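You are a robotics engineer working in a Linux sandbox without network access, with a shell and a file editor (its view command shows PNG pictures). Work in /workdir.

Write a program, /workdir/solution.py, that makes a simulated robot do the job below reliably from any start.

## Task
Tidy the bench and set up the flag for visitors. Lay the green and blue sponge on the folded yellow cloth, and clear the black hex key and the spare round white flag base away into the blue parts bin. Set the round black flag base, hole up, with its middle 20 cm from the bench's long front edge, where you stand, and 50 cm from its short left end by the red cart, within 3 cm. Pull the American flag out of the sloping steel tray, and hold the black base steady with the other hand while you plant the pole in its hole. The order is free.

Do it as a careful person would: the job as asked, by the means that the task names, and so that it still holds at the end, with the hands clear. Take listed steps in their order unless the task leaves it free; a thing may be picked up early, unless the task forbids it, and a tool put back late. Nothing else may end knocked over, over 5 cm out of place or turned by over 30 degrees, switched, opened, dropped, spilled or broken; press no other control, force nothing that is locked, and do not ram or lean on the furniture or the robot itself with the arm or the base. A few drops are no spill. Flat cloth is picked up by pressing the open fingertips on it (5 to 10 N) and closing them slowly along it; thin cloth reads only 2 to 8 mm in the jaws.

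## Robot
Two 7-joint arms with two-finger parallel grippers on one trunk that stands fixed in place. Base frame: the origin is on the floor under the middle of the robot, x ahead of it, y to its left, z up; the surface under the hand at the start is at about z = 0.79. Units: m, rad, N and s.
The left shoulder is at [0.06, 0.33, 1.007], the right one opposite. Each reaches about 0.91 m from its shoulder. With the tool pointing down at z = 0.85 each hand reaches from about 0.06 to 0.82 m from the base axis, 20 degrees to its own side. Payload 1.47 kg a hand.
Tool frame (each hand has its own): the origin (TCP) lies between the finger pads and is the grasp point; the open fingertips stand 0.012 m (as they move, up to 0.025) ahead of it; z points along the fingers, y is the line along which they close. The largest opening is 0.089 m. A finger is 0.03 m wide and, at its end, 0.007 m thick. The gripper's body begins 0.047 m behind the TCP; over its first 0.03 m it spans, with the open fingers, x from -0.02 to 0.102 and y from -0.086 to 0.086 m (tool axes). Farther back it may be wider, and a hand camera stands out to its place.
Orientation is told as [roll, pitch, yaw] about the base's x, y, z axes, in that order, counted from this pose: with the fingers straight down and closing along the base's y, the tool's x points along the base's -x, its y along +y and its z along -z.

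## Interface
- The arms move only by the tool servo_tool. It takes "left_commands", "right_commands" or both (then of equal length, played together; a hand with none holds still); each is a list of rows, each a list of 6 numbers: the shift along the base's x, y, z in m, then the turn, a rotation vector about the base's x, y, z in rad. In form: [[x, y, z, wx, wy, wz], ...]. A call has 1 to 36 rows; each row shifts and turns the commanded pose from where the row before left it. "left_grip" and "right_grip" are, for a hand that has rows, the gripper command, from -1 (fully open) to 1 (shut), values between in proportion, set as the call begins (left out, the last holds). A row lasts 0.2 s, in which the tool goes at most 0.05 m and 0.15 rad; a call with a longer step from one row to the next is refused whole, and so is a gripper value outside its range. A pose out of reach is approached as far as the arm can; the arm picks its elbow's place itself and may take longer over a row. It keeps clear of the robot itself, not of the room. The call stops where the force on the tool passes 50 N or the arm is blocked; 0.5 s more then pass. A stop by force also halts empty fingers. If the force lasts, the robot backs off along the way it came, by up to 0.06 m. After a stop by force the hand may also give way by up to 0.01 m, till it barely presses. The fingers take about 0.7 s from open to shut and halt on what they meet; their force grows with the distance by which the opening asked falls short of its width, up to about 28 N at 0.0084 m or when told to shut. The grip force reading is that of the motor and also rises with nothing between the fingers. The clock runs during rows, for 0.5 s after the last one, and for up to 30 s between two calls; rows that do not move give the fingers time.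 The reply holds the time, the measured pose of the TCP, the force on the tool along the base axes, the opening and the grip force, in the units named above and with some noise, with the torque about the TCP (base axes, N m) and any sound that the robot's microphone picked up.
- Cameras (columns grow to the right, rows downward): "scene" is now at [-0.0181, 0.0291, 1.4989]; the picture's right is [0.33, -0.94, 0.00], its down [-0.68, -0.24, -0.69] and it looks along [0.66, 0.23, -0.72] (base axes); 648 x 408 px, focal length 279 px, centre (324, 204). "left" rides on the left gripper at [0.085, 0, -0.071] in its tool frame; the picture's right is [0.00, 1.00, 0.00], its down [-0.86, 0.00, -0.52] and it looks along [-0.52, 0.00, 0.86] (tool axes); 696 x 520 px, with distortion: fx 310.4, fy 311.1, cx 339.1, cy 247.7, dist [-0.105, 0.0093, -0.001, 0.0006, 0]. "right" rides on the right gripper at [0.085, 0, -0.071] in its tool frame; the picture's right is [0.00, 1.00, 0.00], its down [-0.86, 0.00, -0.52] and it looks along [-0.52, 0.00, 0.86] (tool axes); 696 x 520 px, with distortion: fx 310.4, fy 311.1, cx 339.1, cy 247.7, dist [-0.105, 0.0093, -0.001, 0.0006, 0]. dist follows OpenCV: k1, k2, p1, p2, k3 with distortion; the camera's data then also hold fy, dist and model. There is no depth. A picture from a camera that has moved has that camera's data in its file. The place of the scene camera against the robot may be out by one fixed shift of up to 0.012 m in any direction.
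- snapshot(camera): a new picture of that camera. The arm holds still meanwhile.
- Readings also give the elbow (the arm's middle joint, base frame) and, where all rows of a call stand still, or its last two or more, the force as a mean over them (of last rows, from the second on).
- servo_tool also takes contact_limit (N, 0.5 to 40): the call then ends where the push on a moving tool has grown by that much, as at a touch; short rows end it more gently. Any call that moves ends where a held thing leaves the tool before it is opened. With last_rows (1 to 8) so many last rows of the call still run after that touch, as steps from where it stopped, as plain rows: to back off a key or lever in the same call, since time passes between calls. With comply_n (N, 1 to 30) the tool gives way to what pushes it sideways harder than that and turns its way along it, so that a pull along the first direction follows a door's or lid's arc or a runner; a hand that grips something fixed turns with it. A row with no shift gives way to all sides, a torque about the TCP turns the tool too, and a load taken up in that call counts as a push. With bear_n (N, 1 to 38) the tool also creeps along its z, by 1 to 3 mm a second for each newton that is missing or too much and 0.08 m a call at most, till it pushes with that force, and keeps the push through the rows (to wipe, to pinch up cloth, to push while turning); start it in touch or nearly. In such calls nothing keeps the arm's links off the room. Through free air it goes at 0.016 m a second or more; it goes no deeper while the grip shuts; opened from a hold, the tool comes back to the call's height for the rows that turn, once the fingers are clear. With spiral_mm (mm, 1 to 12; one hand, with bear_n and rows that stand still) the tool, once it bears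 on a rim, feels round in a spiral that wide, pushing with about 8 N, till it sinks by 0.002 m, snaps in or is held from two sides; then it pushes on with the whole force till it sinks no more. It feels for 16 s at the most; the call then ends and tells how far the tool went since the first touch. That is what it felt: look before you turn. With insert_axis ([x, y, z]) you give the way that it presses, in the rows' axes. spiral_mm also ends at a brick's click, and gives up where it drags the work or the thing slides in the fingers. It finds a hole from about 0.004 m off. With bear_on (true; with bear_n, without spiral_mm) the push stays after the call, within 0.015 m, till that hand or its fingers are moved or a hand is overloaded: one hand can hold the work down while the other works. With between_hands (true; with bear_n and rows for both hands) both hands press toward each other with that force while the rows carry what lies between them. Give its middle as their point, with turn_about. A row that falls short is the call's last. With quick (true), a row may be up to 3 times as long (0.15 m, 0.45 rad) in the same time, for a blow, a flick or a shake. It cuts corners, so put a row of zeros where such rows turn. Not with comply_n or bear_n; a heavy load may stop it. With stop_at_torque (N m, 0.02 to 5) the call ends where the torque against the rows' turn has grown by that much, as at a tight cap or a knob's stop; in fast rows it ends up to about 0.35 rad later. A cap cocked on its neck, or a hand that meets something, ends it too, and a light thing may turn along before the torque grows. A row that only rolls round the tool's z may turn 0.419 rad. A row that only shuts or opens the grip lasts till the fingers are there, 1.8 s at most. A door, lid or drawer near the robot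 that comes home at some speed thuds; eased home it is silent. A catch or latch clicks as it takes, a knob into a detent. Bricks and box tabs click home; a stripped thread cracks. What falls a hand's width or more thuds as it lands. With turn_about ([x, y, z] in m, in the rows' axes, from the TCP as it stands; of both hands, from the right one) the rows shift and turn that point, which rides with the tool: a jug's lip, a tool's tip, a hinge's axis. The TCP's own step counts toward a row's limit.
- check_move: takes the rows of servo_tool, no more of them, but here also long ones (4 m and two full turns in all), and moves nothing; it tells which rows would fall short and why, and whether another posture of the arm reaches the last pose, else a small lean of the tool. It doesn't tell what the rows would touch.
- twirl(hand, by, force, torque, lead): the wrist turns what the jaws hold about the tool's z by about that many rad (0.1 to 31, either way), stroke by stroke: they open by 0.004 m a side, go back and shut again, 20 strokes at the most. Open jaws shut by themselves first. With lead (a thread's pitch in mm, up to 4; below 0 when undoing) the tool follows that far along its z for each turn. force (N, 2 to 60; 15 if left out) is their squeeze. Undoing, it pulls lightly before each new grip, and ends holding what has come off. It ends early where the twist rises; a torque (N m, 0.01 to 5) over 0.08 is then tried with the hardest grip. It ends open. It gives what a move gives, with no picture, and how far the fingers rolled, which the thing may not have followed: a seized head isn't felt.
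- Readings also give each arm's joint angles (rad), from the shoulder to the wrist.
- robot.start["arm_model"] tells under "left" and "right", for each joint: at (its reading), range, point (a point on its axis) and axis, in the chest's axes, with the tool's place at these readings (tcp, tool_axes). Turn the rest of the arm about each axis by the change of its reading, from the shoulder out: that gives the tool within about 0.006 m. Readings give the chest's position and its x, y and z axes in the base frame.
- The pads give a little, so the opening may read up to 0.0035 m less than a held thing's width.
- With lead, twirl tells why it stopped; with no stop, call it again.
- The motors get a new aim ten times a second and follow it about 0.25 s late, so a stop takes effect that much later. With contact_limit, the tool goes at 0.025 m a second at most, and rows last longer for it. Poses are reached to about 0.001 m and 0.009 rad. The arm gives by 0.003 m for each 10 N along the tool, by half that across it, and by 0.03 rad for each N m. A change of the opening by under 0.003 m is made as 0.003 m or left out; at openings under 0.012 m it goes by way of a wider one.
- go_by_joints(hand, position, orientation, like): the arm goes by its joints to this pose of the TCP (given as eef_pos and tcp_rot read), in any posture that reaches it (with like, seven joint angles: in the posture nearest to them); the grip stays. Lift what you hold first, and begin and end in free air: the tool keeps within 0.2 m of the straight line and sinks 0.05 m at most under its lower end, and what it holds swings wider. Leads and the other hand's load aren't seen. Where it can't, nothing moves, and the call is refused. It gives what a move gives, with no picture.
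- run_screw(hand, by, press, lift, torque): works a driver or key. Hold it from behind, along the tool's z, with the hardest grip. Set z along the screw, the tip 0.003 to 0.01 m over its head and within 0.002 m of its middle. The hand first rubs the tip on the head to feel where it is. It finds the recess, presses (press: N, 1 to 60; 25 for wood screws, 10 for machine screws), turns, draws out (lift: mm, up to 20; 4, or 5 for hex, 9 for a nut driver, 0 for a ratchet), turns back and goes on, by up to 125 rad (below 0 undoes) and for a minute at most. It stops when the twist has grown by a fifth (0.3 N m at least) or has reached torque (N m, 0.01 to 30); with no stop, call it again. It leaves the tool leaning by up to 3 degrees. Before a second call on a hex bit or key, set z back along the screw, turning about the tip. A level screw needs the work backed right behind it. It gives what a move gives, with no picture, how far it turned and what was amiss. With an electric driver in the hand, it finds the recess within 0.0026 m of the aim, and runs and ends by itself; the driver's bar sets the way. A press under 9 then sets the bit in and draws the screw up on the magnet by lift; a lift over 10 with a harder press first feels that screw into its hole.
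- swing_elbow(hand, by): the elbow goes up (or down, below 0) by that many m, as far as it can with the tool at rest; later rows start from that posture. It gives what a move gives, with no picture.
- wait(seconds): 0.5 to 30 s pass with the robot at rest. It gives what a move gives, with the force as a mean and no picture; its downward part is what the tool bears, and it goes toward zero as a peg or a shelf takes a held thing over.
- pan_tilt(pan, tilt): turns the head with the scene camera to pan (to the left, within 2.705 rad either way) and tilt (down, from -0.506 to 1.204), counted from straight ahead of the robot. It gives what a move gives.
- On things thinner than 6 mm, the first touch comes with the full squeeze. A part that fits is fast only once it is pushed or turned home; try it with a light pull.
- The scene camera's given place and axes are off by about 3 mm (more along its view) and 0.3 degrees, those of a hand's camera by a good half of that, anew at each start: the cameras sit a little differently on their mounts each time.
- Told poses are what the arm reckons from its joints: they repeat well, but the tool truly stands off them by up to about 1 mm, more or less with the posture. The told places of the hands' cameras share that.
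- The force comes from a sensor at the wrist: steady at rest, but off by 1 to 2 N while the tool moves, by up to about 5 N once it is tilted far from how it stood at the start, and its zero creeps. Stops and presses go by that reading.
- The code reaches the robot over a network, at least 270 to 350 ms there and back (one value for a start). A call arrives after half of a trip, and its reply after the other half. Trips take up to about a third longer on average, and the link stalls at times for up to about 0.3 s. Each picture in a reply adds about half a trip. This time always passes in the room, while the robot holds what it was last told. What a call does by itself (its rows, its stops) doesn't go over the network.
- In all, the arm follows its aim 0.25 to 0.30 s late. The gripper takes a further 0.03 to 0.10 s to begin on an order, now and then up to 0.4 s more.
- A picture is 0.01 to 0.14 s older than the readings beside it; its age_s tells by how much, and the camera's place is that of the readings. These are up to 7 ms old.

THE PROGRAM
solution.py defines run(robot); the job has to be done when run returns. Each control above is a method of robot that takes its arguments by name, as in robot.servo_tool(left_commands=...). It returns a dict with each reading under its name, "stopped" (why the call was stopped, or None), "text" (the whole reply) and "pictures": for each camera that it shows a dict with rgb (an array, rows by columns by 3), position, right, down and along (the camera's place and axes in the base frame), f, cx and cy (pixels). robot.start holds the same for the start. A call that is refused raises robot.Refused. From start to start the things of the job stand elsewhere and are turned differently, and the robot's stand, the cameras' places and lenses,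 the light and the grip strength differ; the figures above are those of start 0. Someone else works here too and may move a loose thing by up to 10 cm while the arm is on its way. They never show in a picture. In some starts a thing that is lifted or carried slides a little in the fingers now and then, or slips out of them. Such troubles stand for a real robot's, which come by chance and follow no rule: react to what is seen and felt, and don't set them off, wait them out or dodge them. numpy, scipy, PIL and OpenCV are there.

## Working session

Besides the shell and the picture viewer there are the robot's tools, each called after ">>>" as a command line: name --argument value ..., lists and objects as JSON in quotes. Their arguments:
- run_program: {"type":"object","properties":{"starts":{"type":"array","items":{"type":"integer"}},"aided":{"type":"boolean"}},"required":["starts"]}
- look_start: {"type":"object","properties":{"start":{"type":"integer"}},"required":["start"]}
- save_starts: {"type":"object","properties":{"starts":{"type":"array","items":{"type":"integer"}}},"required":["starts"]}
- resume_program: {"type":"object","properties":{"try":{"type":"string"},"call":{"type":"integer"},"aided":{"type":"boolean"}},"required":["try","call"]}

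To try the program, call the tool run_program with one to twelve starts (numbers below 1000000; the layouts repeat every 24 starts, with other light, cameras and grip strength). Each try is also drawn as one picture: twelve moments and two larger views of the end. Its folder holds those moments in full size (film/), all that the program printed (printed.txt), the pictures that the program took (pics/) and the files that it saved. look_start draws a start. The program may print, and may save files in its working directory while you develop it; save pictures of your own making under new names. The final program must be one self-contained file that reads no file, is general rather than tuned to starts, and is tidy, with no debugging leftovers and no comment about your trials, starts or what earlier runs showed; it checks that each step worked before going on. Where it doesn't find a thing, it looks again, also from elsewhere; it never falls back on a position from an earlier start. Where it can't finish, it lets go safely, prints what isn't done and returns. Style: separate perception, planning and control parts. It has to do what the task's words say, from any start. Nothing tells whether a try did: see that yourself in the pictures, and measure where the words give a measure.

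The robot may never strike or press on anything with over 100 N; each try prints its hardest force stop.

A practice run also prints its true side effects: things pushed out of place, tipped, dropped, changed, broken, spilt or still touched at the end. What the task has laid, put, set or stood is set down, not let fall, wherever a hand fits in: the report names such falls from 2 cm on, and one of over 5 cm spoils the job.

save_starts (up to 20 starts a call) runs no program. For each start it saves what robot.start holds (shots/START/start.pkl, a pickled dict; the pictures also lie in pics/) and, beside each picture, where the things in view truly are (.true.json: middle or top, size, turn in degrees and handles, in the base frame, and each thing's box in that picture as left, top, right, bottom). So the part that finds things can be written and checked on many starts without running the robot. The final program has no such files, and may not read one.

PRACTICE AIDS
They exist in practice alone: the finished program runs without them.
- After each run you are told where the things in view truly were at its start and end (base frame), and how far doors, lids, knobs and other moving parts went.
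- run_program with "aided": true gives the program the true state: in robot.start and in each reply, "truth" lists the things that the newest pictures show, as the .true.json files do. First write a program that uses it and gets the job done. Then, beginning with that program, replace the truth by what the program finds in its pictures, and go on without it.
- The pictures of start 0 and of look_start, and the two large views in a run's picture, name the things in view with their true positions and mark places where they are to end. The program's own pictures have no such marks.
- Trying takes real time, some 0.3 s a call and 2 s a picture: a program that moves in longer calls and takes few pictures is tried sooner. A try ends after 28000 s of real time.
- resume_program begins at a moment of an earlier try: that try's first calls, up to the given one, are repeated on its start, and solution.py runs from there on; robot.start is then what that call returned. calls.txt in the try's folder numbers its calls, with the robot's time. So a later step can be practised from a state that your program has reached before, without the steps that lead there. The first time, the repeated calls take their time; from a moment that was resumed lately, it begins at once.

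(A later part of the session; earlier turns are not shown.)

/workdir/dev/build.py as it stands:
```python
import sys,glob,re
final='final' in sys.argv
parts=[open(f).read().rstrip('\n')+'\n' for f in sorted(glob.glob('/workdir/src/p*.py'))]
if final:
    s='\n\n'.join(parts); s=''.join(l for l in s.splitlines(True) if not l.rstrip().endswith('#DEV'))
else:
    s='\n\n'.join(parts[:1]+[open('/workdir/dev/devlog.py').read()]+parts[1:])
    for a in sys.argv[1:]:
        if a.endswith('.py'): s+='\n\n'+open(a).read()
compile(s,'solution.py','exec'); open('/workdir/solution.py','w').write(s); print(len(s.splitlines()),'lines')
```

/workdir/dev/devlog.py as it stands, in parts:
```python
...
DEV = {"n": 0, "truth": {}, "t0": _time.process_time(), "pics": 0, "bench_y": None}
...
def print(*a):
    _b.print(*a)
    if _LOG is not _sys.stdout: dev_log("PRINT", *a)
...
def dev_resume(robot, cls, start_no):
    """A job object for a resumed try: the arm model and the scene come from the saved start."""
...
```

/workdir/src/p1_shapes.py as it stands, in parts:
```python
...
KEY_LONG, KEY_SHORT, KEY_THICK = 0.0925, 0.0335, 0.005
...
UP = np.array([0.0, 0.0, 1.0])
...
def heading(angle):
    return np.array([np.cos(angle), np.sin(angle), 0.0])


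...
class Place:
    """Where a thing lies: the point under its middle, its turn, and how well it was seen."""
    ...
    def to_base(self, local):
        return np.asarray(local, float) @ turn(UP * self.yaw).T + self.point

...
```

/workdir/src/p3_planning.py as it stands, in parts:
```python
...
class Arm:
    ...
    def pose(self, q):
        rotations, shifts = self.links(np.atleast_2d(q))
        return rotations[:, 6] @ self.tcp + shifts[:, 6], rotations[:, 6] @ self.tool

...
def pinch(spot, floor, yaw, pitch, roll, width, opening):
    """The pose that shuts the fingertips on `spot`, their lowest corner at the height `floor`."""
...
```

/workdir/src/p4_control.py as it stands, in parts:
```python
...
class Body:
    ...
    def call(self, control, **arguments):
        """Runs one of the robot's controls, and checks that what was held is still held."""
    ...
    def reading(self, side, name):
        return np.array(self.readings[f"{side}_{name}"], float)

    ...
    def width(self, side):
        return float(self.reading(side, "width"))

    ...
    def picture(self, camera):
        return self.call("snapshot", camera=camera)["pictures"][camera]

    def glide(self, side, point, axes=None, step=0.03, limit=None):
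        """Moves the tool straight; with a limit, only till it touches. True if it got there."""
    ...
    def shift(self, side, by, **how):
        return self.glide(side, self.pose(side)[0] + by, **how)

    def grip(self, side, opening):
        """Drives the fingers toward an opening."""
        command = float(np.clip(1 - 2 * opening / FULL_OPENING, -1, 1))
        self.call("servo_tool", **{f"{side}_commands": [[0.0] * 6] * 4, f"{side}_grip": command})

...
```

>>> run_program --starts '[0,7,8,9,10,11]' --aided true

```text
start 0: the program ran to its end; ended at 389 s after 163 calls; force stops 0; side effects: none; picture: runs/019_start0/film.png
truly, at the start (base frame, m): sponge middle [0.713, 0.174, 0.806]; folded cleaning cloth middle [0.478, 0.298, 0.8], turned -106.0 degrees; flag desk stand middle [0.668, 0.011, 0.806], turned 26.0 degrees; demo bench top [0.69, -0.16, 0.79], turned -90.0 degrees; small american flag middle [0.778, 0.282, 1.081], turned 124.0 degrees; black stand's hole top [0.668, 0.011, 0.797], turned 26.0 degrees; flag desk stand middle [0.651, 0.325, 0.806], turned -115.0 degrees; parts bin middle [0.361, 0.103, 0.822], turned -3.0 degrees; hex key middle [0.622, 0.125, 0.792], turned 82.0 degrees
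truly, at the end (base frame, m): sponge middle [0.488, 0.294, 0.826]; folded cleaning cloth middle [0.478, 0.298, 0.8], turned -106.0 degrees; flag desk stand middle [0.51, 0.025, 0.806], turned 13.0 degrees; demo bench top [0.69, -0.16, 0.79], turned -90.0 degrees; small american flag middle [0.514, 0.031, 0.937], turned 127.0 degrees; black stand's hole top [0.51, 0.025, 0.797], turned 13.0 degrees; flag desk stand middle [0.363, 0.099, 0.822], turned -74.0 degrees; parts bin middle [0.361, 0.103, 0.822], turned -3.0 degrees; flag cloth middle [0.676, -0.758, 0.968], its own corners [[0.635, -0.773, 0.949], [0.709, -0.735, 0.889], [0.716, -0.823, 0.94], [0.638, -0.77, 1.05]], 37% lying open
truly, parts that move: kitchen scale tare button slides from 0 (shut) to 2 (open) mm: -0 at the start, -0 to -0 on the way, -0 at the end
With the hex key: the left hand lost what it held.

start 7: the program ran to its end; ended at 294 s after 120 calls; force stops 0; side effects: none; picture: runs/019_start7/film.png
truly, at the start (base frame, m): sponge middle [0.519, -0.001, 0.806]; folded cleaning cloth middle [0.401, 0.459, 0.8], turned 130.0 degrees; flag desk stand middle [0.693, -0.032, 0.806], turned -90.0 degrees; demo bench top [0.69, -0.16, 0.79], turned -90.0 degrees; small american flag middle [0.778, 0.282, 1.081], turned 124.0 degrees; black stand's hole top [0.693, -0.032, 0.797], turned -90.0 degrees; flag desk stand middle [0.682, 0.376, 0.806], turned 116.0 degrees; parts bin middle [0.368, 0.019, 0.822], turned 11.0 degrees; hex key middle [0.403, 0.304, 0.792], turned 95.0 degrees
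truly, at the end (base frame, m): sponge middle [0.404, 0.462, 0.826]; folded cleaning cloth middle [0.401, 0.459, 0.8], turned 130.0 degrees; flag desk stand middle [0.517, 0.038, 0.806], turned -151.0 degrees; demo bench top [0.69, -0.16, 0.79], turned -90.0 degrees; small american flag middle [0.518, 0.044, 0.937], turned 129.0 degrees; black stand's hole top [0.517, 0.038, 0.797], turned -151.0 degrees; flag desk stand middle [0.37, 0.019, 0.821], turned -4.0 degrees; parts bin middle [0.368, 0.019, 0.822], turned 11.0 degrees; hex key middle [0.353, 0.016, 0.796], turned 103.0 degrees; flag cloth middle [0.676, -0.758, 0.968], its own corners [[0.635, -0.773, 0.949], [0.709, -0.735, 0.889], [0.716, -0.823, 0.94], [0.638, -0.77, 1.05]], 37% lying open
truly, parts that move: kitchen scale tare button slides from 0 (shut) to 2 (open) mm: -0 at the start, -0 to -0 on the way, -0 at the end

start 8: the program ran to its end; ended at 279 s after 114 calls; force stops 0; side effects: none; picture: runs/019_start8/film.png
truly, at the start (base frame, m): sponge middle [0.772, -0.124, 0.806]; folded cleaning cloth middle [0.381, 0.254, 0.8], turned 37.0 degrees; flag desk stand middle [0.64, -0.162, 0.806], turned -66.0 degrees; demo bench top [0.69, -0.26, 0.79], turned -90.0 degrees; small american flag middle [0.778, 0.182, 1.081], turned 124.0 degrees; black stand's hole top [0.64, -0.162, 0.797], turned -66.0 degrees; flag desk stand middle [0.639, 0.269, 0.806], turned 9.0 degrees; parts bin middle [0.376, -0.089, 0.822], turned 8.0 degrees; hex key middle [0.718, 0.137, 0.792], turned 162.0 degrees; bolt middle [0.361, -0.091, 0.803], turned 98.0 degrees; nut middle [0.4, -0.106, 0.798], turned 98.0 degrees; washer middle [0.394, -0.061, 0.795], turned 98.0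 degrees
truly, at the end (base frame, m): sponge middle [0.382, 0.256, 0.826]; folded cleaning cloth middle [0.381, 0.254, 0.8], turned 37.0 degrees; flag desk stand middle [0.507, -0.069, 0.806], turned -74.0 degrees; demo bench top [0.69, -0.26, 0.79], turned -90.0 degrees; small american flag middle [0.51, -0.065, 0.937], turned 120.0 degrees; black stand's hole top [0.507, -0.069, 0.797], turned -74.0 degrees; flag desk stand middle [0.377, -0.096, 0.823], turned 113.0 degrees; parts bin middle [0.376, -0.089, 0.822], turned 8.0 degrees; hex key middle [0.718, 0.137, 0.792], turned 162.0 degrees
truly, parts that move: kitchen scale tare button slides from 0 (shut) to 2 (open) mm: -0 at the start, -0 to -0 on the way, -0 at the end
NOT DONE key no hand can get at the hex key

start 9: the program crashed; ended at 1661 s after 605 calls; force stops 0; side effects: sponge tipped; sponge on the floor; sponge was dropped, not set down; picture: runs/019_start9/film.png
truly, at the start (base frame, m): sponge middle [0.783, 0.025, 0.806]; folded cleaning cloth middle [0.533, 0.395, 0.8], turned -147.0 degrees; flag desk stand middle [0.613, -0.084, 0.806], turned -87.0 degrees; demo bench top [0.64, -0.21, 0.79], turned -90.0 degrees; small american flag middle [0.728, 0.232, 1.081], turned 124.0 degrees; black stand's hole top [0.613, -0.084, 0.797], turned -87.0 degrees; flag desk stand middle [0.58, 0.252, 0.806], turned -90.0 degrees; parts bin middle [0.354, -0.173, 0.822], turned -63.0 degrees; hex key middle [0.37, 0.24, 0.792], turned 73.0 degrees; bolt middle [0.347, -0.16, 0.803], turned 27.0 degrees; washer middle [0.386, -0.181, 0.795], turned 27.0 degrees; nut middle [0.346, -0.202, 0.798], turned 27.0 degrees
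truly, at the end (base frame, m): sponge middle [0.371, -0.207, 0.016]; folded cleaning cloth middle [0.533, 0.395, 0.8], turned -147.0 degrees; flag desk stand middle [0.34, 0.005, 0.806], turned -30.0 degrees; demo bench top [0.64, -0.21, 0.79], turned -90.0 degrees; small american flag middle [0.728, 0.232, 1.081], turned 124.0 degrees; black stand's hole top [0.34, 0.005, 0.797], turned -30.0 degrees; flag desk stand middle [0.492, 0.005, 0.809], turned -77.0 degrees; parts bin middle [0.365, -0.188, 0.822], turned -60.0 degrees; hex key middle [0.445, 0.005, 0.792], turned 86.0 degrees; bolt middle [0.356, -0.173, 0.803], turned 30.0 degrees; washer middle [0.396, -0.193, 0.795], turned 30.0 degrees; nut middle [0.357, -0.215, 0.798], turned 30.0 degrees; locating pin middle [0.598, -0.261, 0.845], turned -90.0 degrees; locating pin middle [0.598, -0.279, 0.845], turned -90.0 degrees; pin block middle [0.58, -0.288, 0.803], turned -90.0 degrees; locating pin middle [0.598, -0.297, 0.845], turned -90.0 degrees
truly, parts that move: kitchen scale tare button slides from 0 (shut) to 2 (open) mm: -0 at the start, -0 to -0 on the way, -0 at the end; button slides from 0 (shut) to 2 (open) mm: -0 at the start, -0 to -0 on the way, -0 at the end; turntable plate turns from 0 (shut) to 360 (open) degrees: 0 at the start, 0 to 0 on the way, 0 at the end
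With the sponge: the left hand lost what it held.
NOT DONE sponge no hand can get at the sponge
With the hex key: the left hand lost what it held.
With the hex key: the right hand lost what it held.
NOT DONE key too many tries failed
NOT DONE white too many tries failed
NOT DONE black too many tries failed
Traceback (most recent call last):
  File "solution.py", line 1993, in run
    job.set_up_flag()
    ~~~~~~~~~~~~~~~^^
  File "solution.py", line 1973, in set_up_flag
    self.bring("black")
    ~~~~~~~~~~^^^^^^^^^
  File "solution.py", line 1786, in bring
    raise Mishap("too many tries failed")
<run_path>.Mishap: too many tries failed

start 10: the program ran to its end; ended at 350 s after 141 calls; force stops 0; side effects: none; picture: runs/019_start10/film.png
truly, at the start (base frame, m): sponge middle [0.811, 0.125, 0.806]; folded cleaning cloth middle [0.52, 0.355, 0.8], turned -28.0 degrees; flag desk stand middle [0.747, -0.161, 0.806], turned -82.0 degrees; demo bench top [0.79, -0.26, 0.79], turned -90.0 degrees; small american flag middle [0.878, 0.182, 1.081], turned 124.0 degrees; black stand's hole top [0.747, -0.161, 0.797], turned -82.0 degrees; flag desk stand middle [0.784, 0.282, 0.806], turned 85.0 degrees; parts bin middle [0.505, -0.05, 0.822], turned -4.0 degrees; hex key middle [0.637, 0.077, 0.792], turned -90.0 degrees; bolt middle [0.49, -0.049, 0.803], turned 86.0 degrees; nut middle [0.525, -0.072, 0.798], turned 86.0 degrees; washer middle [0.529, -0.027, 0.795], turned 86.0 degrees
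truly, at the end (base frame, m): sponge middle [0.526, 0.347, 0.826]; folded cleaning cloth middle [0.52, 0.355, 0.8], turned -28.0 degrees; flag desk stand middle [0.61, -0.066, 0.806], turned -5.0 degrees; demo bench top [0.79, -0.26, 0.79], turned -90.0 degrees; small american flag middle [0.615, -0.062, 0.937], turned 133.0 degrees; black stand's hole top [0.61, -0.066, 0.797], turned -5.0 degrees; flag desk stand middle [0.503, -0.053, 0.822], turned 25.0 degrees; parts bin middle [0.505, -0.05, 0.822], turned -4.0 degrees; hex key middle [0.52, -0.061, 0.796], turned -96.0 degrees
truly, parts that move: button slides from 0 (shut) to 2 (open) mm: -0 at the start, -0 to -0 on the way, -0 at the end; kitchen scale tare button slides from 0 (shut) to 2 (open) mm: -0 at the start, -0 to -0 on the way, -0 at the end; turntable plate turns from 0 (shut) to 360 (open) degrees: 0 at the start, 0 to 0 on the way, 0 at the end
With the white base: the left hand lost what it held.

start 11: the program ran to its end; ended at 337 s after 143 calls; force stops 0; side effects: none; picture: runs/019_start11/film.png
truly, at the start (base frame, m): sponge middle [0.572, -0.157, 0.806]; folded cleaning cloth middle [0.4, 0.344, 0.8], turned 58.0 degrees; flag desk stand middle [0.562, 0.082, 0.806], turned 74.0 degrees; demo bench top [0.64, -0.21, 0.79], turned -90.0 degrees; small american flag middle [0.728, 0.232, 1.081], turned 124.0 degrees; black stand's hole top [0.562, 0.082, 0.797], turned 74.0 degrees; flag desk stand middle [0.607, 0.329, 0.806], turned 49.0 degrees; parts bin middle [0.318, -0.091, 0.822], turned 37.0 degrees; hex key middle [0.662, 0.03, 0.792], turned -61.0 degrees; bolt middle [0.306, -0.1, 0.803], turned 127.0 degrees; nut middle [0.348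, -0.094, 0.798], turned 127.0 degrees; washer middle [0.321, -0.058, 0.795], turned 127.0 degrees
truly, at the end (base frame, m): sponge middle [0.397, 0.338, 0.826]; folded cleaning cloth middle [0.399, 0.346, 0.8], turned 57.0 degrees; flag desk stand middle [0.457, -0.014, 0.806], turned 17.0 degrees; demo bench top [0.64, -0.21, 0.79], turned -90.0 degrees; small american flag middle [0.46, -0.009, 0.937], turned 114.0 degrees; black stand's hole top [0.457, -0.014, 0.797], turned 17.0 degrees; flag desk stand middle [0.321, -0.097, 0.823], turned -145.0 degrees; parts bin middle [0.318, -0.091, 0.822], turned 37.0 degrees; hex key middle [0.338, -0.097, 0.796], turned -52.0 degrees; small checkered flag middle [0.584, -0.827, 0.937], turned 90.0 degrees; flag cloth middle [0.626, -0.808, 0.968], its own corners [[0.585, -0.823, 0.949], [0.659, -0.785, 0.889], [0.666, -0.873, 0.94], [0.588, -0.82, 1.05]], 37% lying open
truly, parts that move: kitchen scale tare button slides from 0 (shut) to 2 (open) mm: -0 at the start, -0 to -0 on the way, -0 at the end; button slides from 0 (shut) to 2 (open) mm: -0 at the start, -0 to -0 on the way, -0 at the end
```

```bash
cd /workdir; python3 dev/sum.py 19 | cut -c1-1500 | sed 's/; the commanded pose is now the measured one//'; ls runs/019_start9 | head -3
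```

```text
===== 0
[  2]sponge/l 0.8; [ 12]sponge set/l 0.03; [ 15]ERR cloth 10.5 -8.3; dn 0.0057; [ 22]rate cloth 0.7010173; [ 22]key/l 0.35; [ 34]key/l 0.36; [ 46]key set/l 2.66; 
  !![ 47]    go_by l  p [0.5634 0.STOP stopped (left hand): the held thing left the tool ['heard: thud']
; 
  !![ 47] PRINT With the hex key: the left hand lost what it held.
; [ 53]key/l 0.33; [ 59]rate key -0.23195532; [ 61]no key; [ 63]key/l 0.37; [ 74]key set/l 2.55; dn -0.0054; [ 83]white/l 0.04; [ 92]white set/l 0.75; [ 94]no bin; dn 0.0094; [101]no white; [101]black/l 0.3; [107]rate black 0.6714378; [110]black set/l 0.03; dn 0.0003; [124]pole/l 0.19; [130]steady/r 0.19; [130]plant/l 0.89; [130]refused; taps 1 depth 28
===== 7
[  2]sponge/l 0.33; [ 12]sponge set/l 0.01; [ 14]no cloth; dn 0.0041; [ 21]key/l 0.35; [ 32]key set/l 2.74; dn -0.0065; [ 41]white/l 0.33; [ 51]white set/l 0.81; dn 0.0072; [ 60]no white; [ 60]black/l 0.41; [ 63]no black; [ 63]rate black 0.7062360; [ 69]black set/l 0.05; dn 0.0001; [ 82]pole/l 0.19; [ 88]steady/r 0.2; [ 88]plant/l 0.89; [ 88]refused; taps 1 depth 27
===== 8
[  0]no key; [  4]ERR key -298.2 49.5; [  4]sponge/r 0.96; [ 13]sponge set/r 0.33; [ 16]no cloth; [ 16]rate cloth None; dn 0.0055; 
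  !![ 23] PRINT NOT DONE key no hand can get at the hex key
; [ 23]white/l 0.29; [ 34]white set/l 0.86; dn 0.0088; [ 43]no white; [ 43]black/r 0.0; [ 48]no black; [ 48]rate black 0.5594536; [ 48]black/r 0.0; [ 57]black set/r 0.0; dn 0.0001; [ 71]pole/l 0.19; [ 77]steady/r 0.22; [ 77]plant/l 1.06; [ 77]refused; [ 78]refused; taps 2 depth 23
===== 9
[  2]sponge/l 2.15; [ 12]sponge set/l 0.04; 
  !![ 13]    go_by l  p [ 0.3694 -STOP stopped (left hand): the held thing left the tool
; 
  !![ 13] PRINT With the sponge: the left hand lost what it held.
; 
  !![ 16]['heard: thud']
; 
  !![ 17]['heard: thud, thud']
; [ 20]ERR sponge -23.7 48.5; [ 20]sponge/l 2.63; [ 24]no sponge; [ 27]rate sponge None; [ 31]no sponge; [ 35]ERR sponge -23.1 41.2; [ 35]sponge/rR 4.14; [ 38]ERR sponge -29.6 37.3; [ 41]rate sponge 0.669074; [ 45]no sponge; [ 47]ERR sponge -12.1 33.9; 
  !![ 47] PRINT NOT DONE sponge no hand can get at the sponge
; [ 47]key/lR 0.03; 
  !![ 58]    servo l  p [0.3897 0.STOP stopped in row 3 (left hand): the held thing left the tool
; 
  !![ 58] PRINT With the hex key: the left hand lost what it held.
; [ 64]key/lR 0.03; [ 75]key set/lR 0.17; dn 0.0005; [ 83]key/rR 0.02; [ 97]key set/rR 0.07; dn -0.0002; [105]key/rR 0.02; [116]key set/rR 0.07; dn 0.0; [124]key/rR 0.02; [135]key set/rR 0.07; dn 0.0002; [143]key/rR 0.02; [154]key set/rR 0.07; dn 0.0003; [162]key/rR 0.02; [173]key set/rR 0.07; dn 0.0; [181]key/rR 0.02; [192]key set/rR 0.07; 
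  !![196]    servo r {'contact_limSTOP stopped in row 15 (right hand): the held thing left the tool
; 
  !![196] PRINT With the hex key: the right hand lost what it held.
; 
  !![200] PRINT NOT DONE key too many tries failed
; [200]white/lR 0.01; [212]white set/lR 0.15; dn 0.005; [220]white/rR 0.0; [232]white set/rR 0.06; dn -0.0001; [240]white/rR 0.0; [249]white set/rR 0.06; dn -0.0002; [257]white/rR 0.0; [266]white set/rR 0.06; dn 0.0; [274]white/rR 0.0; [283]white set/rR 0.06; dn 0.0002; [291]white/rR 0.0; [300]white set/rR 0.06; dn 0.0; [308]white/rR 0.0; [317]white set/rR 0.06; dn 0.0; [325]white/rR 0.0; [334]white set/rR 0.06; dn -0.0001; 
  !![342] PRINT NOT DONE white too many tries failed
; [342]black/rR 0.0; [345]no black; [345]rate black 0.6147158; [351]black set/rR 0.19; dn 0.0004; [359]black/rR 0.05; [362]no black; [362]rate black 0.6881758; [368]black set/rR 0.19; dn -0.0001; [376]black/rR 0.05; [382]rate black 0.5725584; [384]black/rR 0.07; [390]rate black 0.7247952; [393]black set/rR 0.18; dn 0.0001; [401]black/rR 0.05; [410]black set/rR 0.19; dn -0.0002; [418]black/rR 0.04; [424]rate black 0.6642049; [427]black set/rR 0.19; dn -0.0001; [435]black/rR 0.05; [441]rate black 0.7355969; [444]black set/rR 0.21; dn 0.0001; [452]black/rR 0.04; [458]rate black 0.7363462; [461]black set/rR 0.19; dn -0.0002; 
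  !![469] PRINT NOT DONE black too many tries failed
; [469]black/rR 0.04; [475]rate black 0.6720226; [478]black set/rR 0.21; dn -0.0001; [486]black/rR 0.04; [492]rate black 0.7139141; [495]black set/rR 0.2; dn -0.0001; [503]black/rR 0.05; [506]no black; [506]rate black 0.7155515; [509]rate black 0.6688574; [512]black set/rR 0.19; dn 0.0; [520]black/rR 0.04; [526]rate black 0.7017539; [529]black set/rR 0.19; dn 0.0; [537]black/rR 0.05; [543]rate black 0.6667912; [546]black set/rR 0.19; dn 0.0002; [554]black/rR 0.06; [560]rate black 0.6645066; [563]black set/rR 0.19; dn 0.0; [571]black/rR 0.04; [577]rate black 0.6852928; [580]black set/rR 0.22; dn 0.0001; [588]black/rR 0.04; [594]rate black 0.7291525; [597]black set/rR 0.2; dn 0.0002
===== 10
[  2]sponge/l 1.28; [ 12]sponge set/l 0.04; [ 14]ERR cloth 7.1 -8.6; dn 0.0057; [ 21]rate cloth 0.6386496; [ 21]key/l 0.36; [ 32]key set/l 2.6; dn -0.0067; [ 41]white/l 0.45; [ 50]white set/l 0.88; 
  !![ 51]    go_by l  p [0.7122 0.STOP stopped (left hand): the held thing left the tool ['heard: thud']
; 
  !![ 51] PRINT With the white base: the left hand lost what it held.
; [ 57]white/l 0.3; [ 66]white set/l 0.77; dn 0.0091; [ 75]no white; [ 75]black/r 0.31; [ 86]black set/r 0.03; dn 0.0016; [100]pole/l 0.19; [106]steady/r 0.18; [106]plant/l 1.09; [106]refused; [106]refused; taps 1 depth 20
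===== 11
[  2]sponge/l 1.91; [ 12]sponge set/l 0.03; dn 0.0039; [ 22]key/r 0.65; [ 30]rate key 0.133892844; [ 32]key/r 0.79; [ 43]key set/r 2.75; [ 45]ERR bin 12.4 -20.3; [ 45]key set/r 2.74; [ 47]ERR bin -7.1 5.; [ 47]key set/r 2.75; [ 49]ERR bin 13.5 -22.8; [ 49]key set/r 2.74; [ 51]key set/r 2.75; [ 53]ERR bin 6.1 -12.6; [ 53]key set/r 2.75; [ 55]no bin; dn 0.0023; [ 62]white/l 0.31; [ 73]white set/l 1.21; dn 0.0189; [ 82]no white; [ 82]black/l 0.0; [ 85]no black; [ 85]rate black 0.7000098; [ 91]black set/l 0.1; dn 0.0034; [105]pole/l 0.19; [111]steady/r 0.19; [111]plant/l 1.02; [111]refused; taps 1 depth 21
calls.txt
film
film.png
```

View /workdir/runs/019_start9/film.png

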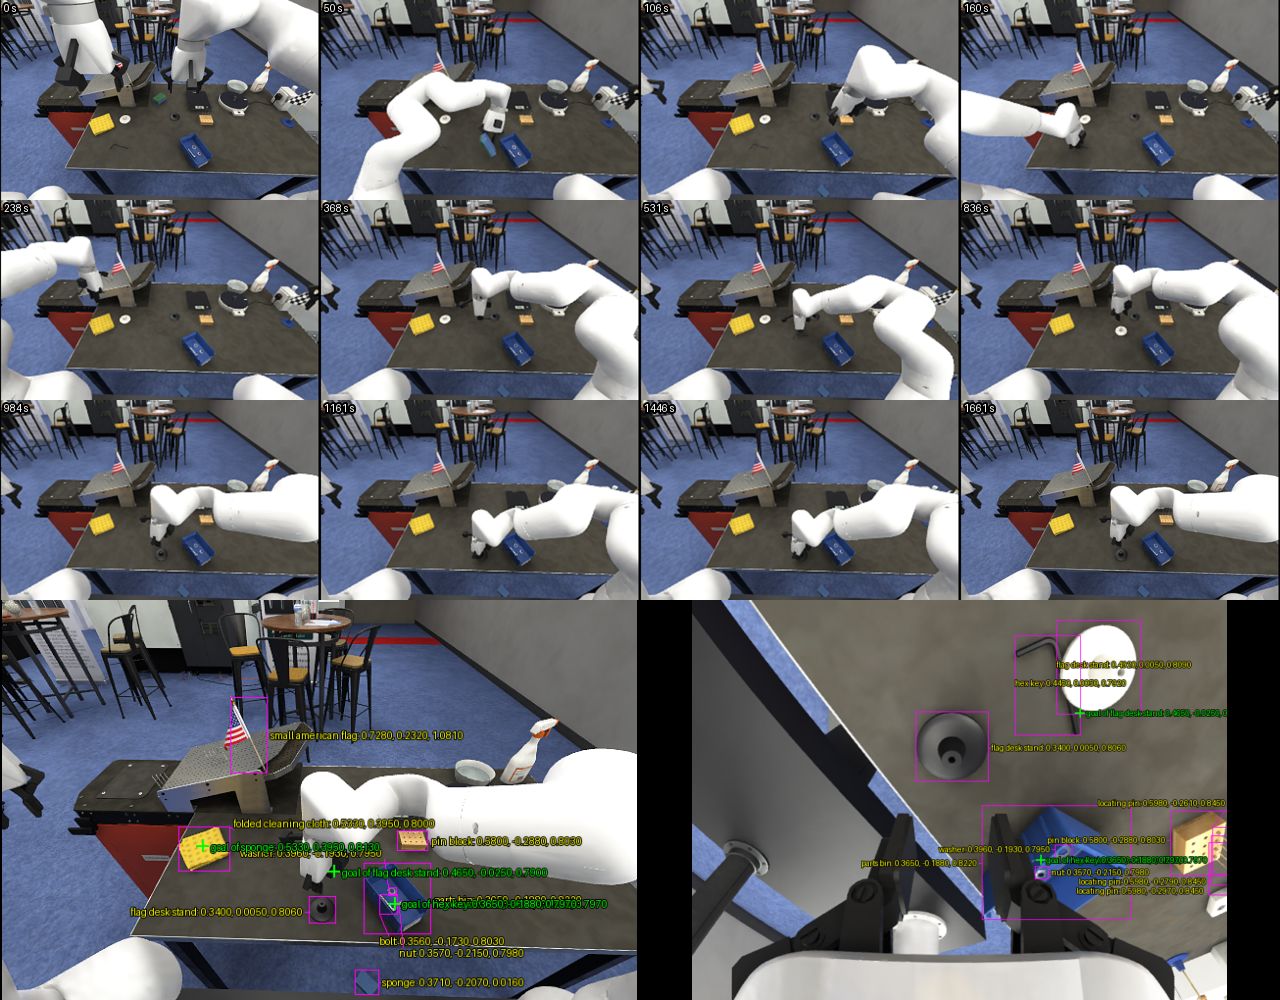

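```bash
cd /workdir; f() { sed 's/STOP stopped.*hand): /STOP /; s/; the commanded.*//; s/the force on the tool changed.*/touch/' | cut -c1-190; }; grep -E "^\[ (2[4-9]|3[0-9]|4[01]|4[89]|5[0-2]|6[6-9]|70|7[6]|8[2-8])\]" runs/018_start2/printed.txt | grep -v snap | f; echo; grep -E "^\[ (1[0-3]|5[3-8])\]|^\[19[0-6]" runs/019_start9/log.txt | f
```

```text
[ 24] rate cloth 0.7143379663496708
[ 24] seen sponge [0.3941 0.6181 0.808 ] yaw 100 q 0.96 (0.089, 0.06, 0.032) err [ 0.1 -0.9] tyaw None tilt None
[ 24] PLAN key left  cost 0.37 [0.5486 0.4365 0.8181] z [ 0.11  0.13 -0.98] x [-0.64 -0.75 -0.17] back [0.   0.   0.11] q [-0.18  0.05  0.    2.14 -0.15  0.82 -2.36]
[ 25]    servo l {'left_grip': 0.42} p [0.3941 0.6164 0.9636] w 0.0263 gf 0.1 F [-0.6 -0.7 -0.5] t 66.2 cpu 10  
[ 26]    go_by l  p [0.5486 0.4365 0.928 ] w 0.0263 gf 0.0 F [ 0.2 -0.4 -0.2] t 69.0 cpu 10  
[ 27] seen key [0.548  0.4255 0.79  ] yaw 48 q 1.00 1 err [-2.  -3.6] tyaw 49.0 tilt 0
[ 28]    servo l  p [0.5531 0.4319 0.928 ] w 0.0263 gf 0.0 F [-0.2 -0.5 -0.3] t 71.5 cpu 10  
[ 29]    servo l {'contact_limit': 4} p [0.5536 0.4323 0.8229] w 0.0263 gf 0.1 F [-0.1 -0.7 -0.3] t 77.7 cpu 10  
[ 30] rate key 1.0
[ 31]    servo l {'contact_limit': 3} p [0.5542 0.432  0.8182] w 0.0263 gf 0.1 F [-0.1 -0.3  0.1] t 80.5 cpu 10 STOP touch
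[ 32]    servo l  p [0.5542 0.4319 0.8181] w 0.0263 gf 0.2 F [-0.2 -0.4  2. ] t 81.6 cpu 10  
[ 33]    servo l {'left_grip': 1.0} p [0.5534 0.4319 0.8181] w 0.0061 gf 27.2 F [-0.4  0.2  2.8] t 83.7 cpu 10  
[ 34]    servo l  p [0.5536 0.4315 0.8269] w 0.0 gf 22.7 F [-0.1 -0.7 -0.6] t 85.1 cpu 10 STOP the held thing left the tool
[ 35]    servo l {'left_grip': 0.33} p [0.5535 0.4315 0.8267] w 0.0299 gf 0.0 F [ 0.1 -0.6 -0.3] t 87.2 cpu 10  
[ 36]    servo l  p [0.5529 0.4313 0.9203] w 0.0299 gf 0.0 F [-0.1 -0.5 -0.3] t 89.5 cpu 10  
[ 37]    servo r {'right_grip': -1.0} p [ 0.3298 -0.57    1.1572] w 0.0889 gf 0.1 F [ 0.5 -0.1  0.1] t 91.1 cpu 10  
[ 38]    servo r  p [ 0.3298 -0.57    1.1572] w 0.0889 gf 0.2 F [ 0.6 -0.2  0.1] t 92.2 cpu 10  
[ 39]    go_by l  p [0.4618 0.4133 1.0915] w 0.0299 gf 0.1 F [ 0.2 -0.4 -0.1] t 94.6 cpu 11  
[ 40]    go_by l  p [0.5577 0.4249 1.0581] w 0.0299 gf 0.1 F [ 0.2 -0.1  0.5] t 96.2 cpu 11  
[ 41] seen key [0.5525 0.4235 0.79  ] yaw 48 q 1.00 1 err [ 0.7 -4.4] tyaw 48.0 tilt 0
[ 41] PLAN key left  cost 0.65 [0.5489 0.4195 0.8181] z [ 0.12  0.13 -0.98] x [-0.66 -0.73 -0.17] back [0.   0.   0.11] q [-0.15  0.04  0.    2.15 -0.15  0.82 -2.35]
[ 48] rate key 1.0
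[ 49]    servo l {'contact_limit': 3} p [0.5462 0.4197 0.8183] w 0.0259 gf 0.1 F [-0.2 -0.2  0.5] t 117.2 cpu 14 STOP touch
[ 50]    servo l  p [0.5465 0.4196 0.8183] w 0.0259 gf 0.1 F [-0.2 -0.6  2.1] t 118.3 cpu 14  
[ 51]    servo l {'left_grip': 1.0} p [0.5465 0.4194 0.8182] w 0.0061 gf 27.0 F [-0.2 -1.   2.6] t 120.1 cpu 14  
[ 52]    servo l  p [0.5459 0.4202 0.8266] w 0.0 gf 23.1 F [ 0.  -0.5 -0.5] t 121.5 cpu 14 STOP the held thing left the tool
[ 66] rate key 1.0
[ 67]    servo l {'contact_limit': 3} p [0.5588 0.4285 0.8183] w 0.0259 gf 0.3 F [-0.3 -0.5  0.2] t 152.4 cpu 17 STOP touch
[ 68]    servo l  p [0.559  0.4285 0.8183] w 0.0259 gf 0.3 F [-0.1 -0.6  2. ] t 153.4 cpu 17  
[ 69]    servo l {'left_grip': 1.0} p [0.5585 0.4283 0.8182] w 0.0061 gf 27.0 F [-0.9 -0.2  3. ] t 155.5 cpu 17  
[ 70]    servo l  p [0.5586 0.4277 0.8266] w 0.0 gf 22.6 F [-0.3 -0.7 -0.1] t 156.9 cpu 17 STOP the held thing left the tool
[ 76] seen key [0.5555 0.419  0.79  ] yaw 51 q 1.00 1 err [-1.9 -4.5] tyaw 51.0 tilt 0
[ 76] PLAN key left  cost 0.7 [0.5604 0.4251 0.8195] z [ 0.21  0.27 -0.94] x [-0.59 -0.73 -0.34] back [0.   0.   0.11] q [-0.12  0.02  0.01  2.21 -0.39  0.69 -2.09]
[ 82] rate key 0.9522897402445475
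[ 83]    servo l {'contact_limit': 3} p [0.5608 0.4251 0.8197] w 0.0259 gf 0.3 F [-0.3 -0.4  0.6] t 183.9 cpu 20 STOP touch
[ 84]    servo l  p [0.5608 0.4251 0.8197] w 0.0259 gf 0.4 F [-0.6 -0.3  2.2] t 184.9 cpu 20  
[ 85]    servo l {'left_grip': 1.0} p [0.5607 0.4247 0.8195] w 0.0061 gf 26.7 F [ 0.  -1.1  2.2] t 187.0 cpu 20  
[ 86]    servo l  p [0.5606 0.4249 0.8282] w 0.0061 gf 26.7 F [-0.3 -0.6 -0.3] t 188.5 cpu 20  
[ 87]    servo l  p [0.5605 0.4248 0.9283] w 0.0061 gf 26.8 F [-0.1 -0.7 -0.6] t 190.7 cpu 20  
[ 87] PLAN key set left  cost 2.51 [0.2927 0.4024 0.8365] z [-0.33 -0.1  -0.94] x [ 0.89  0.28 -0.35] back [0.   0.   0.12] q [-0.3  -0.47  0.    2.48 -0.    1.48  0.01]
[ 88]    go_by l  p [0.2924 0.4024 0.9566] w 0.0061 gf 26.9 F [-0.2 -0.2 -0.4] t 194.2 cpu 20  

[ 10]    servo l {'left_grip': 0.1} p [0.7813 0.0155 0.8311] w 0.0412 gf 6.1 F [-0.6 -0.5  3.3] t 38.1 cpu 12  
[ 11]    servo l  p [0.7805 0.0168 0.8372] w 0.0403 gf 3.9 F [ 0.3 -0.5  1. ] t 39.6 cpu 12  
[ 12]    servo l  p [0.7248 0.0083 0.9367] w 0.04 gf 3.3 F [ 0.5 -0.2 -0.3] t 42.2 cpu 12  
[ 12] PLAN sponge set left  cost 0.04 [0.5429 0.3903 0.8491] z [ 0.13  0.38 -0.92] x [0.91 0.32 0.27] back [0.   0.   0.12] q [-0.01 -0.03  0.04  2.14 -0.48  0.96  0.68]
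[ 13]    go_by l  p [ 0.3694 -0.036   0.894 ] w 0.0387 gf 0.0 F [-0.2  0.3 -0.2] t 49.6 cpu 16 STOP the held thing left the tool
[ 13] PRINT With the sponge: the left hand lost what it held.
[ 53]    servo l {'contact_limit': 4} p [0.3892 0.2428 0.8208] w 0.0257 gf 0.0 F [ 0.1 -0.2  0.3] t 156.8 cpu 42  
[ 54]    snap left
[ 54] rate key 0.9162697196006775
[ 55]    servo l {'contact_limit': 3} p [0.3897 0.2428 0.8153] w 0.0257 gf 0.0 F [ 0.1 -0.2  0.7] t 160.0 cpu 42 STOP touch
[ 56]    servo l  p [0.3898 0.2428 0.8152] w 0.0257 gf 0.5 F [-0.2  0.2  3. ] t 161.2 cpu 42  
[ 57]    servo l {'left_grip': 1.0} p [0.3906 0.2436 0.8171] w 0.0043 gf 26.4 F [-1.9  0.3  7.7] t 163.4 cpu 42  
[ 58]    servo l  p [0.3897 0.2435 0.8235] w 0.0 gf 22.4 F [ 0.1 -0.2  0.2] t 164.9 cpu 42 STOP the held thing left the tool
[ 58] PRINT With the hex key: the left hand lost what it held.
[190]    servo r {'right_grip': 1.0} p [0.4921 0.0136 0.8153] w 0.0065 gf 27.5 F [ 0.9 -0.2  2.9] t 511.0 cpu 101  
[191]    servo r  p [0.4914 0.0136 0.8242] w 0.0065 gf 27.6 F [ 0.   0.  -0.1] t 512.6 cpu 101  
[192]    servo r  p [0.492  0.0138 0.9245] w 0.0065 gf 27.4 F [ 0.3 -0.2  0.2] t 515.2 cpu 101  
[192] PLAN key set right relay cost 0.07 [0.4905 0.0131 0.8153] z [ 0.  0. -1.] x [0. 1. 0.] back [0.   0.   0.12] q [ 0.67  0.29  0.    1.76 -0.    1.09 -0.9 ]
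[193]    go_by r  p [0.4906 0.0134 0.9359] w 0.0065 gf 26.8 F [ 0.2 -0.2  0.2] t 516.7 cpu 101  
[194]    servo r  p [0.4907 0.0123 0.9346] w 0.0065 gf 27.5 F [ 0.1 -0.6  0.2] t 517.9 cpu 101  
[195]    servo r {'contact_limit': 4} p [0.4907 0.013  0.841 ] w 0.0065 gf 27.5 F [0. 0. 0.] t 523.6 cpu 101  
[196]    servo r {'contact_limit': 2.5} p [0.4907 0.0128 0.8218] w 0.0 gf 22.4 F [0.3 0.  0.1] t 527.2 cpu 101 STOP the held thing left the tool
[196] PRINT With the hex key: the right hand lost what it held.
```

```bash
cd /workdir; cat > dev/exp7.py <<'E'
def run(robot):
    job = dev_resume(robot, Planter, 2); sc = job.scene; b = job.body
    def truth():
        b.picture("left"); t = DEV["truth"]["key"]; y = np.radians(t["yaw"])
        c = np.array(t["centre"][:2]) + .0155 * heading(y - np.pi / 2)[:2] - .001 * heading(y)[:2]
        return Place(np.r_[c, 0.79], y, 1, 1)
    for pitch, press, lateral in ((10, 0.0012, 0), (10, 0.0012, 0.004), (0, 0.0012, 0), (0, 0.0012, 0.004), (10, 0.003, 0), (10, 0.003, 0.004), (20, 0.0012, 0), (20, 0.0012, 0.004), (0, 0.003, 0.004), (20, 0.003, 0.004), (30, 0.002, 0.004), (10, 0.0012, -0.004), (0, 0.0012, -0.004)):
        k = truth()
        point, axes = pinch(k.to_base((0.008, lateral, 0)), 0.791, k.yaw, np.radians(pitch), 0, KEY_THICK, 0.026)
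        b.glide("left", point + UP * 0.02, axes); b.glide("left", point + UP * 0.004)
        b.glide("left", point - UP * 0.005, step=0.001, limit=3); b.shift("left", -UP * press)
        F0 = b.reading("left", "ft_force")[2]; z0 = b.pose("left")[0][2]
        b.grip("left", 0.0); w = b.width("left"); F1 = b.reading("left", "ft_force")[2]; z1 = b.pose("left")[0][2]
        b.picture("left")
        b.shift("left", UP * 0.01, step=0.005); w2 = b.width("left")
        b.picture("left")
        print("KEY", DEV["n"], pitch, press, lateral, "F", F0, F1, "dz", round(z1 - z0, 4), "w", w, w2, "tilt", DEV["truth"]["key"]["tilt"], DEV["truth"]["key"]["centre"])
        b.shift("left", -UP * 0.008, step=0.004); b.grip("left", 0.026); b.shift("left", UP * 0.03)
E
python3 dev/build.py dev/exp7.py
```

```text
2015 lines
```

>>> resume_program --try "018_start2" --call 28 --aided true

```text
start 2: the program ran to its end; ended at 280 s after 157 calls; force stops 0; side effects: none; picture: runs/020_start2/film.png
truly, at the start (base frame, m): sponge middle [0.746, 0.301, 0.806]; folded cleaning cloth middle [0.396, 0.611, 0.8], turned -44.0 degrees; flag desk stand middle [0.514, 0.139, 0.806], turned 178.0 degrees; demo bench top [0.59, 0.04, 0.79], turned -90.0 degrees; small american flag middle [0.678, 0.482, 1.081], turned 124.0 degrees; black stand's hole top [0.514, 0.139, 0.797], turned 178.0 degrees; flag desk stand middle [0.542, 0.59, 0.806], turned 16.0 degrees; parts bin middle [0.298, 0.402, 0.822], turned 107.0 degrees; hex key middle [0.539, 0.44, 0.792], turned 49.0 degrees; locating pin middle [0.548, 0.018, 0.845], turned -90.0 degrees; locating pin middle [0.548, 0.0, 0.845], turned -90.0 degrees
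truly, at the end (base frame, m): sponge middle [0.394, 0.619, 0.826]; folded cleaning cloth middle [0.396, 0.611, 0.8], turned -44.0 degrees; flag desk stand middle [0.514, 0.139, 0.806], turned 178.0 degrees; demo bench top [0.59, 0.04, 0.79], turned -90.0 degrees; small american flag middle [0.678, 0.482, 1.081], turned 124.0 degrees; black stand's hole top [0.514, 0.139, 0.797], turned 178.0 degrees; flag desk stand middle [0.542, 0.59, 0.806], turned 16.0 degrees; parts bin middle [0.298, 0.402, 0.822], turned 107.0 degrees; hex key middle [0.519, 0.463, 0.792], turned 40.0 degrees; nut middle [0.311, 0.429, 0.798], turned -163.0 degrees; bolt middle [0.302, 0.388, 0.803], turned -163.0 degrees; washer middle [0.268, 0.416, 0.795], turned -163.0 degrees; small checkered flag middle [0.534, -0.577, 0.937], turned 90.0 degrees; flag cloth middle [0.576, -0.558, 0.968], its own corners [[0.535, -0.573, 0.949], [0.61, -0.535, 0.889], [0.617, -0.623, 0.94], [0.538, -0.57, 1.05]], 37% lying open; flag cloth middle [0.697, 0.541, 1.105], its own corners [[0.675, 0.489, 1.092], [0.707, 0.58, 1.024], [0.779, 0.546, 1.088], [0.676, 0.514, 1.189]], 35% lying open; flag desk stand middle [0.53, -0.58, 0.806], turned -90.0 degrees
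KEY 10 10 0.0012 0 F 2.0 2.3 dz -0.0001 w 0.0061 0.0 tilt 0 [0.539, 0.439, 0.792]
KEY 22 10 0.0012 0.004 F 2.0 3.4 dz 0.0004 w 0.0058 0.0058 tilt 21 [0.528, 0.451, 0.807]
KEY 34 0 0.0012 0 F 2.4 2.1 dz -0.0003 w 0.0065 0.0065 tilt 0 [0.527, 0.452, 0.801]
KEY 46 0 0.0012 0.004 F 2.5 2.7 dz -0.0003 w 0.0065 0.0065 tilt 0 [0.525, 0.454, 0.801]
KEY 58 10 0.003 0 F 4.9 5.0 dz -0.0002 w 0.0061 0.0 tilt 0 [0.528, 0.451, 0.792]
KEY 70 10 0.003 0.004 F 5.4 10.9 dz 0.0038 w 0.0 0.0 tilt 0 [0.526, 0.452, 0.792]
KEY 82 20 0.0012 0 F 2.1 2.5 dz -0.0001 w 0.0061 0.0061 tilt 0 [0.528, 0.451, 0.801]
KEY 94 20 0.0012 0.004 F 2.4 2.3 dz -0.0002 w 0.0061 0.0061 tilt 0 [0.527, 0.453, 0.802]
KEY 106 0 0.003 0.004 F 6.0 5.8 dz -0.0001 w 0.0065 0.0065 tilt 1 [0.525, 0.455, 0.8]
KEY 118 20 0.003 0.004 F 4.8 4.1 dz -0.0002 w 0.0061 0.0061 tilt 1 [0.522, 0.457, 0.8]
KEY 130 30 0.002 0.004 F 3.9 4.2 dz 0.0001 w 0.0061 0.0061 tilt 0 [0.52, 0.46, 0.801]
KEY 142 10 0.0012 -0.004 F 2.3 2.7 dz -0.0002 w 0.0061 0.0 tilt 0 [0.523, 0.457, 0.792]
KEY 154 0 0.0012 -0.004 F 2.3 2.1 dz -0.0001 w 0.0065 0.0065 tilt 0 [0.519, 0.464, 0.801]
```

```bash
cd /workdir; cat > dev/exp7.py <<'E'
def run(robot):
    job = dev_resume(robot, Planter, 2); sc = job.scene; b = job.body
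    def truth():
        b.picture("left"); t = DEV["truth"]["key"]; y = np.radians(t["yaw"])
        c = np.array(t["centre"][:2]) + .0155 * heading(y - np.pi / 2)[:2] - .001 * heading(y)[:2]
        return Place(np.r_[c, 0.79], y, 1, 1)
    cases = [(p, 0) for p in (0, 3, 6, 15, 20, 25, 30, 40, -3, -10, -15, -20, -30)] + [(0, 4), (0, -4), (0, 8), (0, -8), (25, 4), (25, -4), (25, 8), (25, -8)]
    for i, (pitch, roll) in enumerate(cases):
      for lateral in (0.003, -0.003):
        k = truth()
        point, axes = pinch(k.to_base((0.008, lateral, 0)), 0.791, k.yaw, np.radians(pitch), np.radians(roll), KEY_THICK, 0.026)
        b.glide("left", point + UP * 0.02, axes); b.glide("left", point + UP * 0.003)
        b.glide("left", point - UP * 0.005, step=0.002, limit=3); b.shift("left", -UP * 0.0012)
        b.grip("left", 0.0); w = b.width("left")
        b.shift("left", UP * 0.01, step=0.005); w2 = b.width("left")
        b.call("servo_tool", left_commands=[[0.03, 0, 0.004, 0, 0, 0.1], [-0.03, 0, -0.004, 0, 0, -0.1]] * 2); w3 = b.width("left")
        b.picture("left")
        print("KEY", pitch, roll, lateral, "w", w, w2, w3, "tilt", DEV["truth"]["key"]["tilt"])
        b.shift("left", -UP * 0.008, step=0.004); b.grip("left", 0.026); b.shift("left", UP * 0.03)
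E
python3 dev/build.py dev/exp7.py
```

```text
2016 lines
```

>>> resume_program --try "018_start2" --call 28 --aided true

```text
start 2: the program ran to its end; ended at 753 s after 505 calls; force stops 1, the hardest at 50 N; side effects: none; picture: runs/021_start2/film.png
truly, at the start (base frame, m): sponge middle [0.746, 0.301, 0.806]; folded cleaning cloth middle [0.396, 0.611, 0.8], turned -44.0 degrees; flag desk stand middle [0.514, 0.139, 0.806], turned 178.0 degrees; demo bench top [0.59, 0.04, 0.79], turned -90.0 degrees; small american flag middle [0.678, 0.482, 1.081], turned 124.0 degrees; black stand's hole top [0.514, 0.139, 0.797], turned 178.0 degrees; flag desk stand middle [0.542, 0.59, 0.806], turned 16.0 degrees; parts bin middle [0.298, 0.402, 0.822], turned 107.0 degrees; hex key middle [0.539, 0.44, 0.792], turned 49.0 degrees; locating pin middle [0.548, 0.018, 0.845], turned -90.0 degrees; locating pin middle [0.548, 0.0, 0.845], turned -90.0 degrees
truly, at the end (base frame, m): sponge middle [0.39, 0.624, 0.826]; folded cleaning cloth middle [0.392, 0.615, 0.8], turned -43.0 degrees; flag desk stand middle [0.514, 0.139, 0.806], turned 178.0 degrees; demo bench top [0.59, 0.04, 0.79], turned -90.0 degrees; small american flag middle [0.684, 0.482, 1.081], turned 105.0 degrees; black stand's hole top [0.514, 0.139, 0.797], turned 178.0 degrees; flag desk stand middle [0.542, 0.59, 0.806], turned 16.0 degrees; parts bin middle [0.298, 0.402, 0.822], turned 107.0 degrees; hex key middle [0.44, 0.533, 0.792], turned 36.0 degrees; nut middle [0.311, 0.429, 0.798], turned -163.0 degrees; bolt middle [0.302, 0.388, 0.803], turned -163.0 degrees; washer middle [0.268, 0.416, 0.795], turned -163.0 degrees; small checkered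 flag middle [0.534, -0.577, 0.937], turned 90.0 degrees; flag cloth middle [0.576, -0.558, 0.968], its own corners [[0.535, -0.573, 0.949], [0.61, -0.535, 0.889], [0.617, -0.623, 0.94], [0.538, -0.57, 1.05]], 37% lying open; flag cloth middle [0.721, 0.53, 1.105], its own corners [[0.683, 0.489, 1.092], [0.748, 0.558, 1.025], [0.799, 0.501, 1.091], [0.688, 0.515, 1.189]], 34% lying open; flag desk stand middle [0.53, -0.58, 0.806], turned -90.0 degrees
KEY 0 0 0.003 w 0.0065 0.0065 0.0065 tilt 0
KEY 0 0 -0.003 w 0.0065 0.0065 0.0065 tilt 0
KEY 3 0 0.003 w 0.0 0.0 0.0 tilt 0
KEY 3 0 -0.003 w 0.0 0.0 0.0 tilt 0
KEY 6 0 0.003 w 0.0 0.0 0.0 tilt 0
KEY 6 0 -0.003 w 0.0 0.0 0.0 tilt 0
KEY 15 0 0.003 w 0.0061 0.0061 0.0061 tilt 0
KEY 15 0 -0.003 w 0.0061 0.0058 0.0058 tilt 14
KEY 20 0 0.003 w 0.0061 0.0061 0.0061 tilt 0
KEY 20 0 -0.003 w 0.0061 0.0061 0.0061 tilt 0
KEY 25 0 0.003 w 0.0061 0.0061 0.0061 tilt 0
KEY 25 0 -0.003 w 0.0061 0.0061 0.0061 tilt 0
KEY 30 0 0.003 w 0.0061 0.0061 0.0061 tilt 0
KEY 30 0 -0.003 w 0.0061 0.0061 0.0061 tilt 0
KEY 40 0 0.003 w 0.0061 0.0061 0.0061 tilt 0
KEY 40 0 -0.003 w 0.0061 0.0061 0.0061 tilt 0
KEY -3 0 0.003 w 0.0065 0.0065 0.0065 tilt 0
KEY -3 0 -0.003 w 0.0 0.0 0.0 tilt 0
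KEY -10 0 0.003 w 0.0058 0.0058 0.0058 tilt 20
KEY -10 0 -0.003 w 0.0061 0.0058 0.0058 tilt 17
KEY -15 0 0.003 w 0.0065 0.0061 0.0061 tilt 0
KEY -15 0 -0.003 w 0.0061 0.0061 0.0061 tilt 0
KEY -20 0 0.003 w 0.0061 0.0061 0.0061 tilt 0
KEY -20 0 -0.003 w 0.0065 0.0065 0.0065 tilt 0
KEY -30 0 0.003 w 0.0061 0.0061 0.0061 tilt 0
KEY -30 0 -0.003 w 0.0061 0.0061 0.0061 tilt 1
KEY 0 4 0.003 w 0.0 0.0 0.0 tilt 0
KEY 0 4 -0.003 w 0.0 0.0 0.0 tilt 0
KEY 0 -4 0.003 w 0.0 0.0 0.0 tilt 0
KEY 0 -4 -0.003 w 0.0 0.0 0.0 tilt 0
KEY 0 8 0.003 w 0.0 0.0 0.0 tilt 0
KEY 0 8 -0.003 w 0.0 0.0 0.0 tilt 0
KEY 0 -8 0.003 w 0.0 0.0 0.0 tilt 0
KEY 0 -8 -0.003 w 0.0 0.0 0.0 tilt 0
KEY 25 4 0.003 w 0.0061 0.0 0.0 tilt 0
KEY 25 4 -0.003 w 0.0 0.0 0.0 tilt 0
KEY 25 -4 0.003 w 0.0 0.0 0.0 tilt 0
KEY 25 -4 -0.003 w 0.0058 0.0058 0.0058 tilt 20
KEY 25 8 0.003 w 0.0 0.0 0.0 tilt 0
KEY 25 8 -0.003 w 0.0 0.0 0.0 tilt 0
KEY 25 -8 0.003 w 0.0 0.0 0.0 tilt 0
KEY 25 -8 -0.003 w 0.0 0.0 0.0 tilt 0
```

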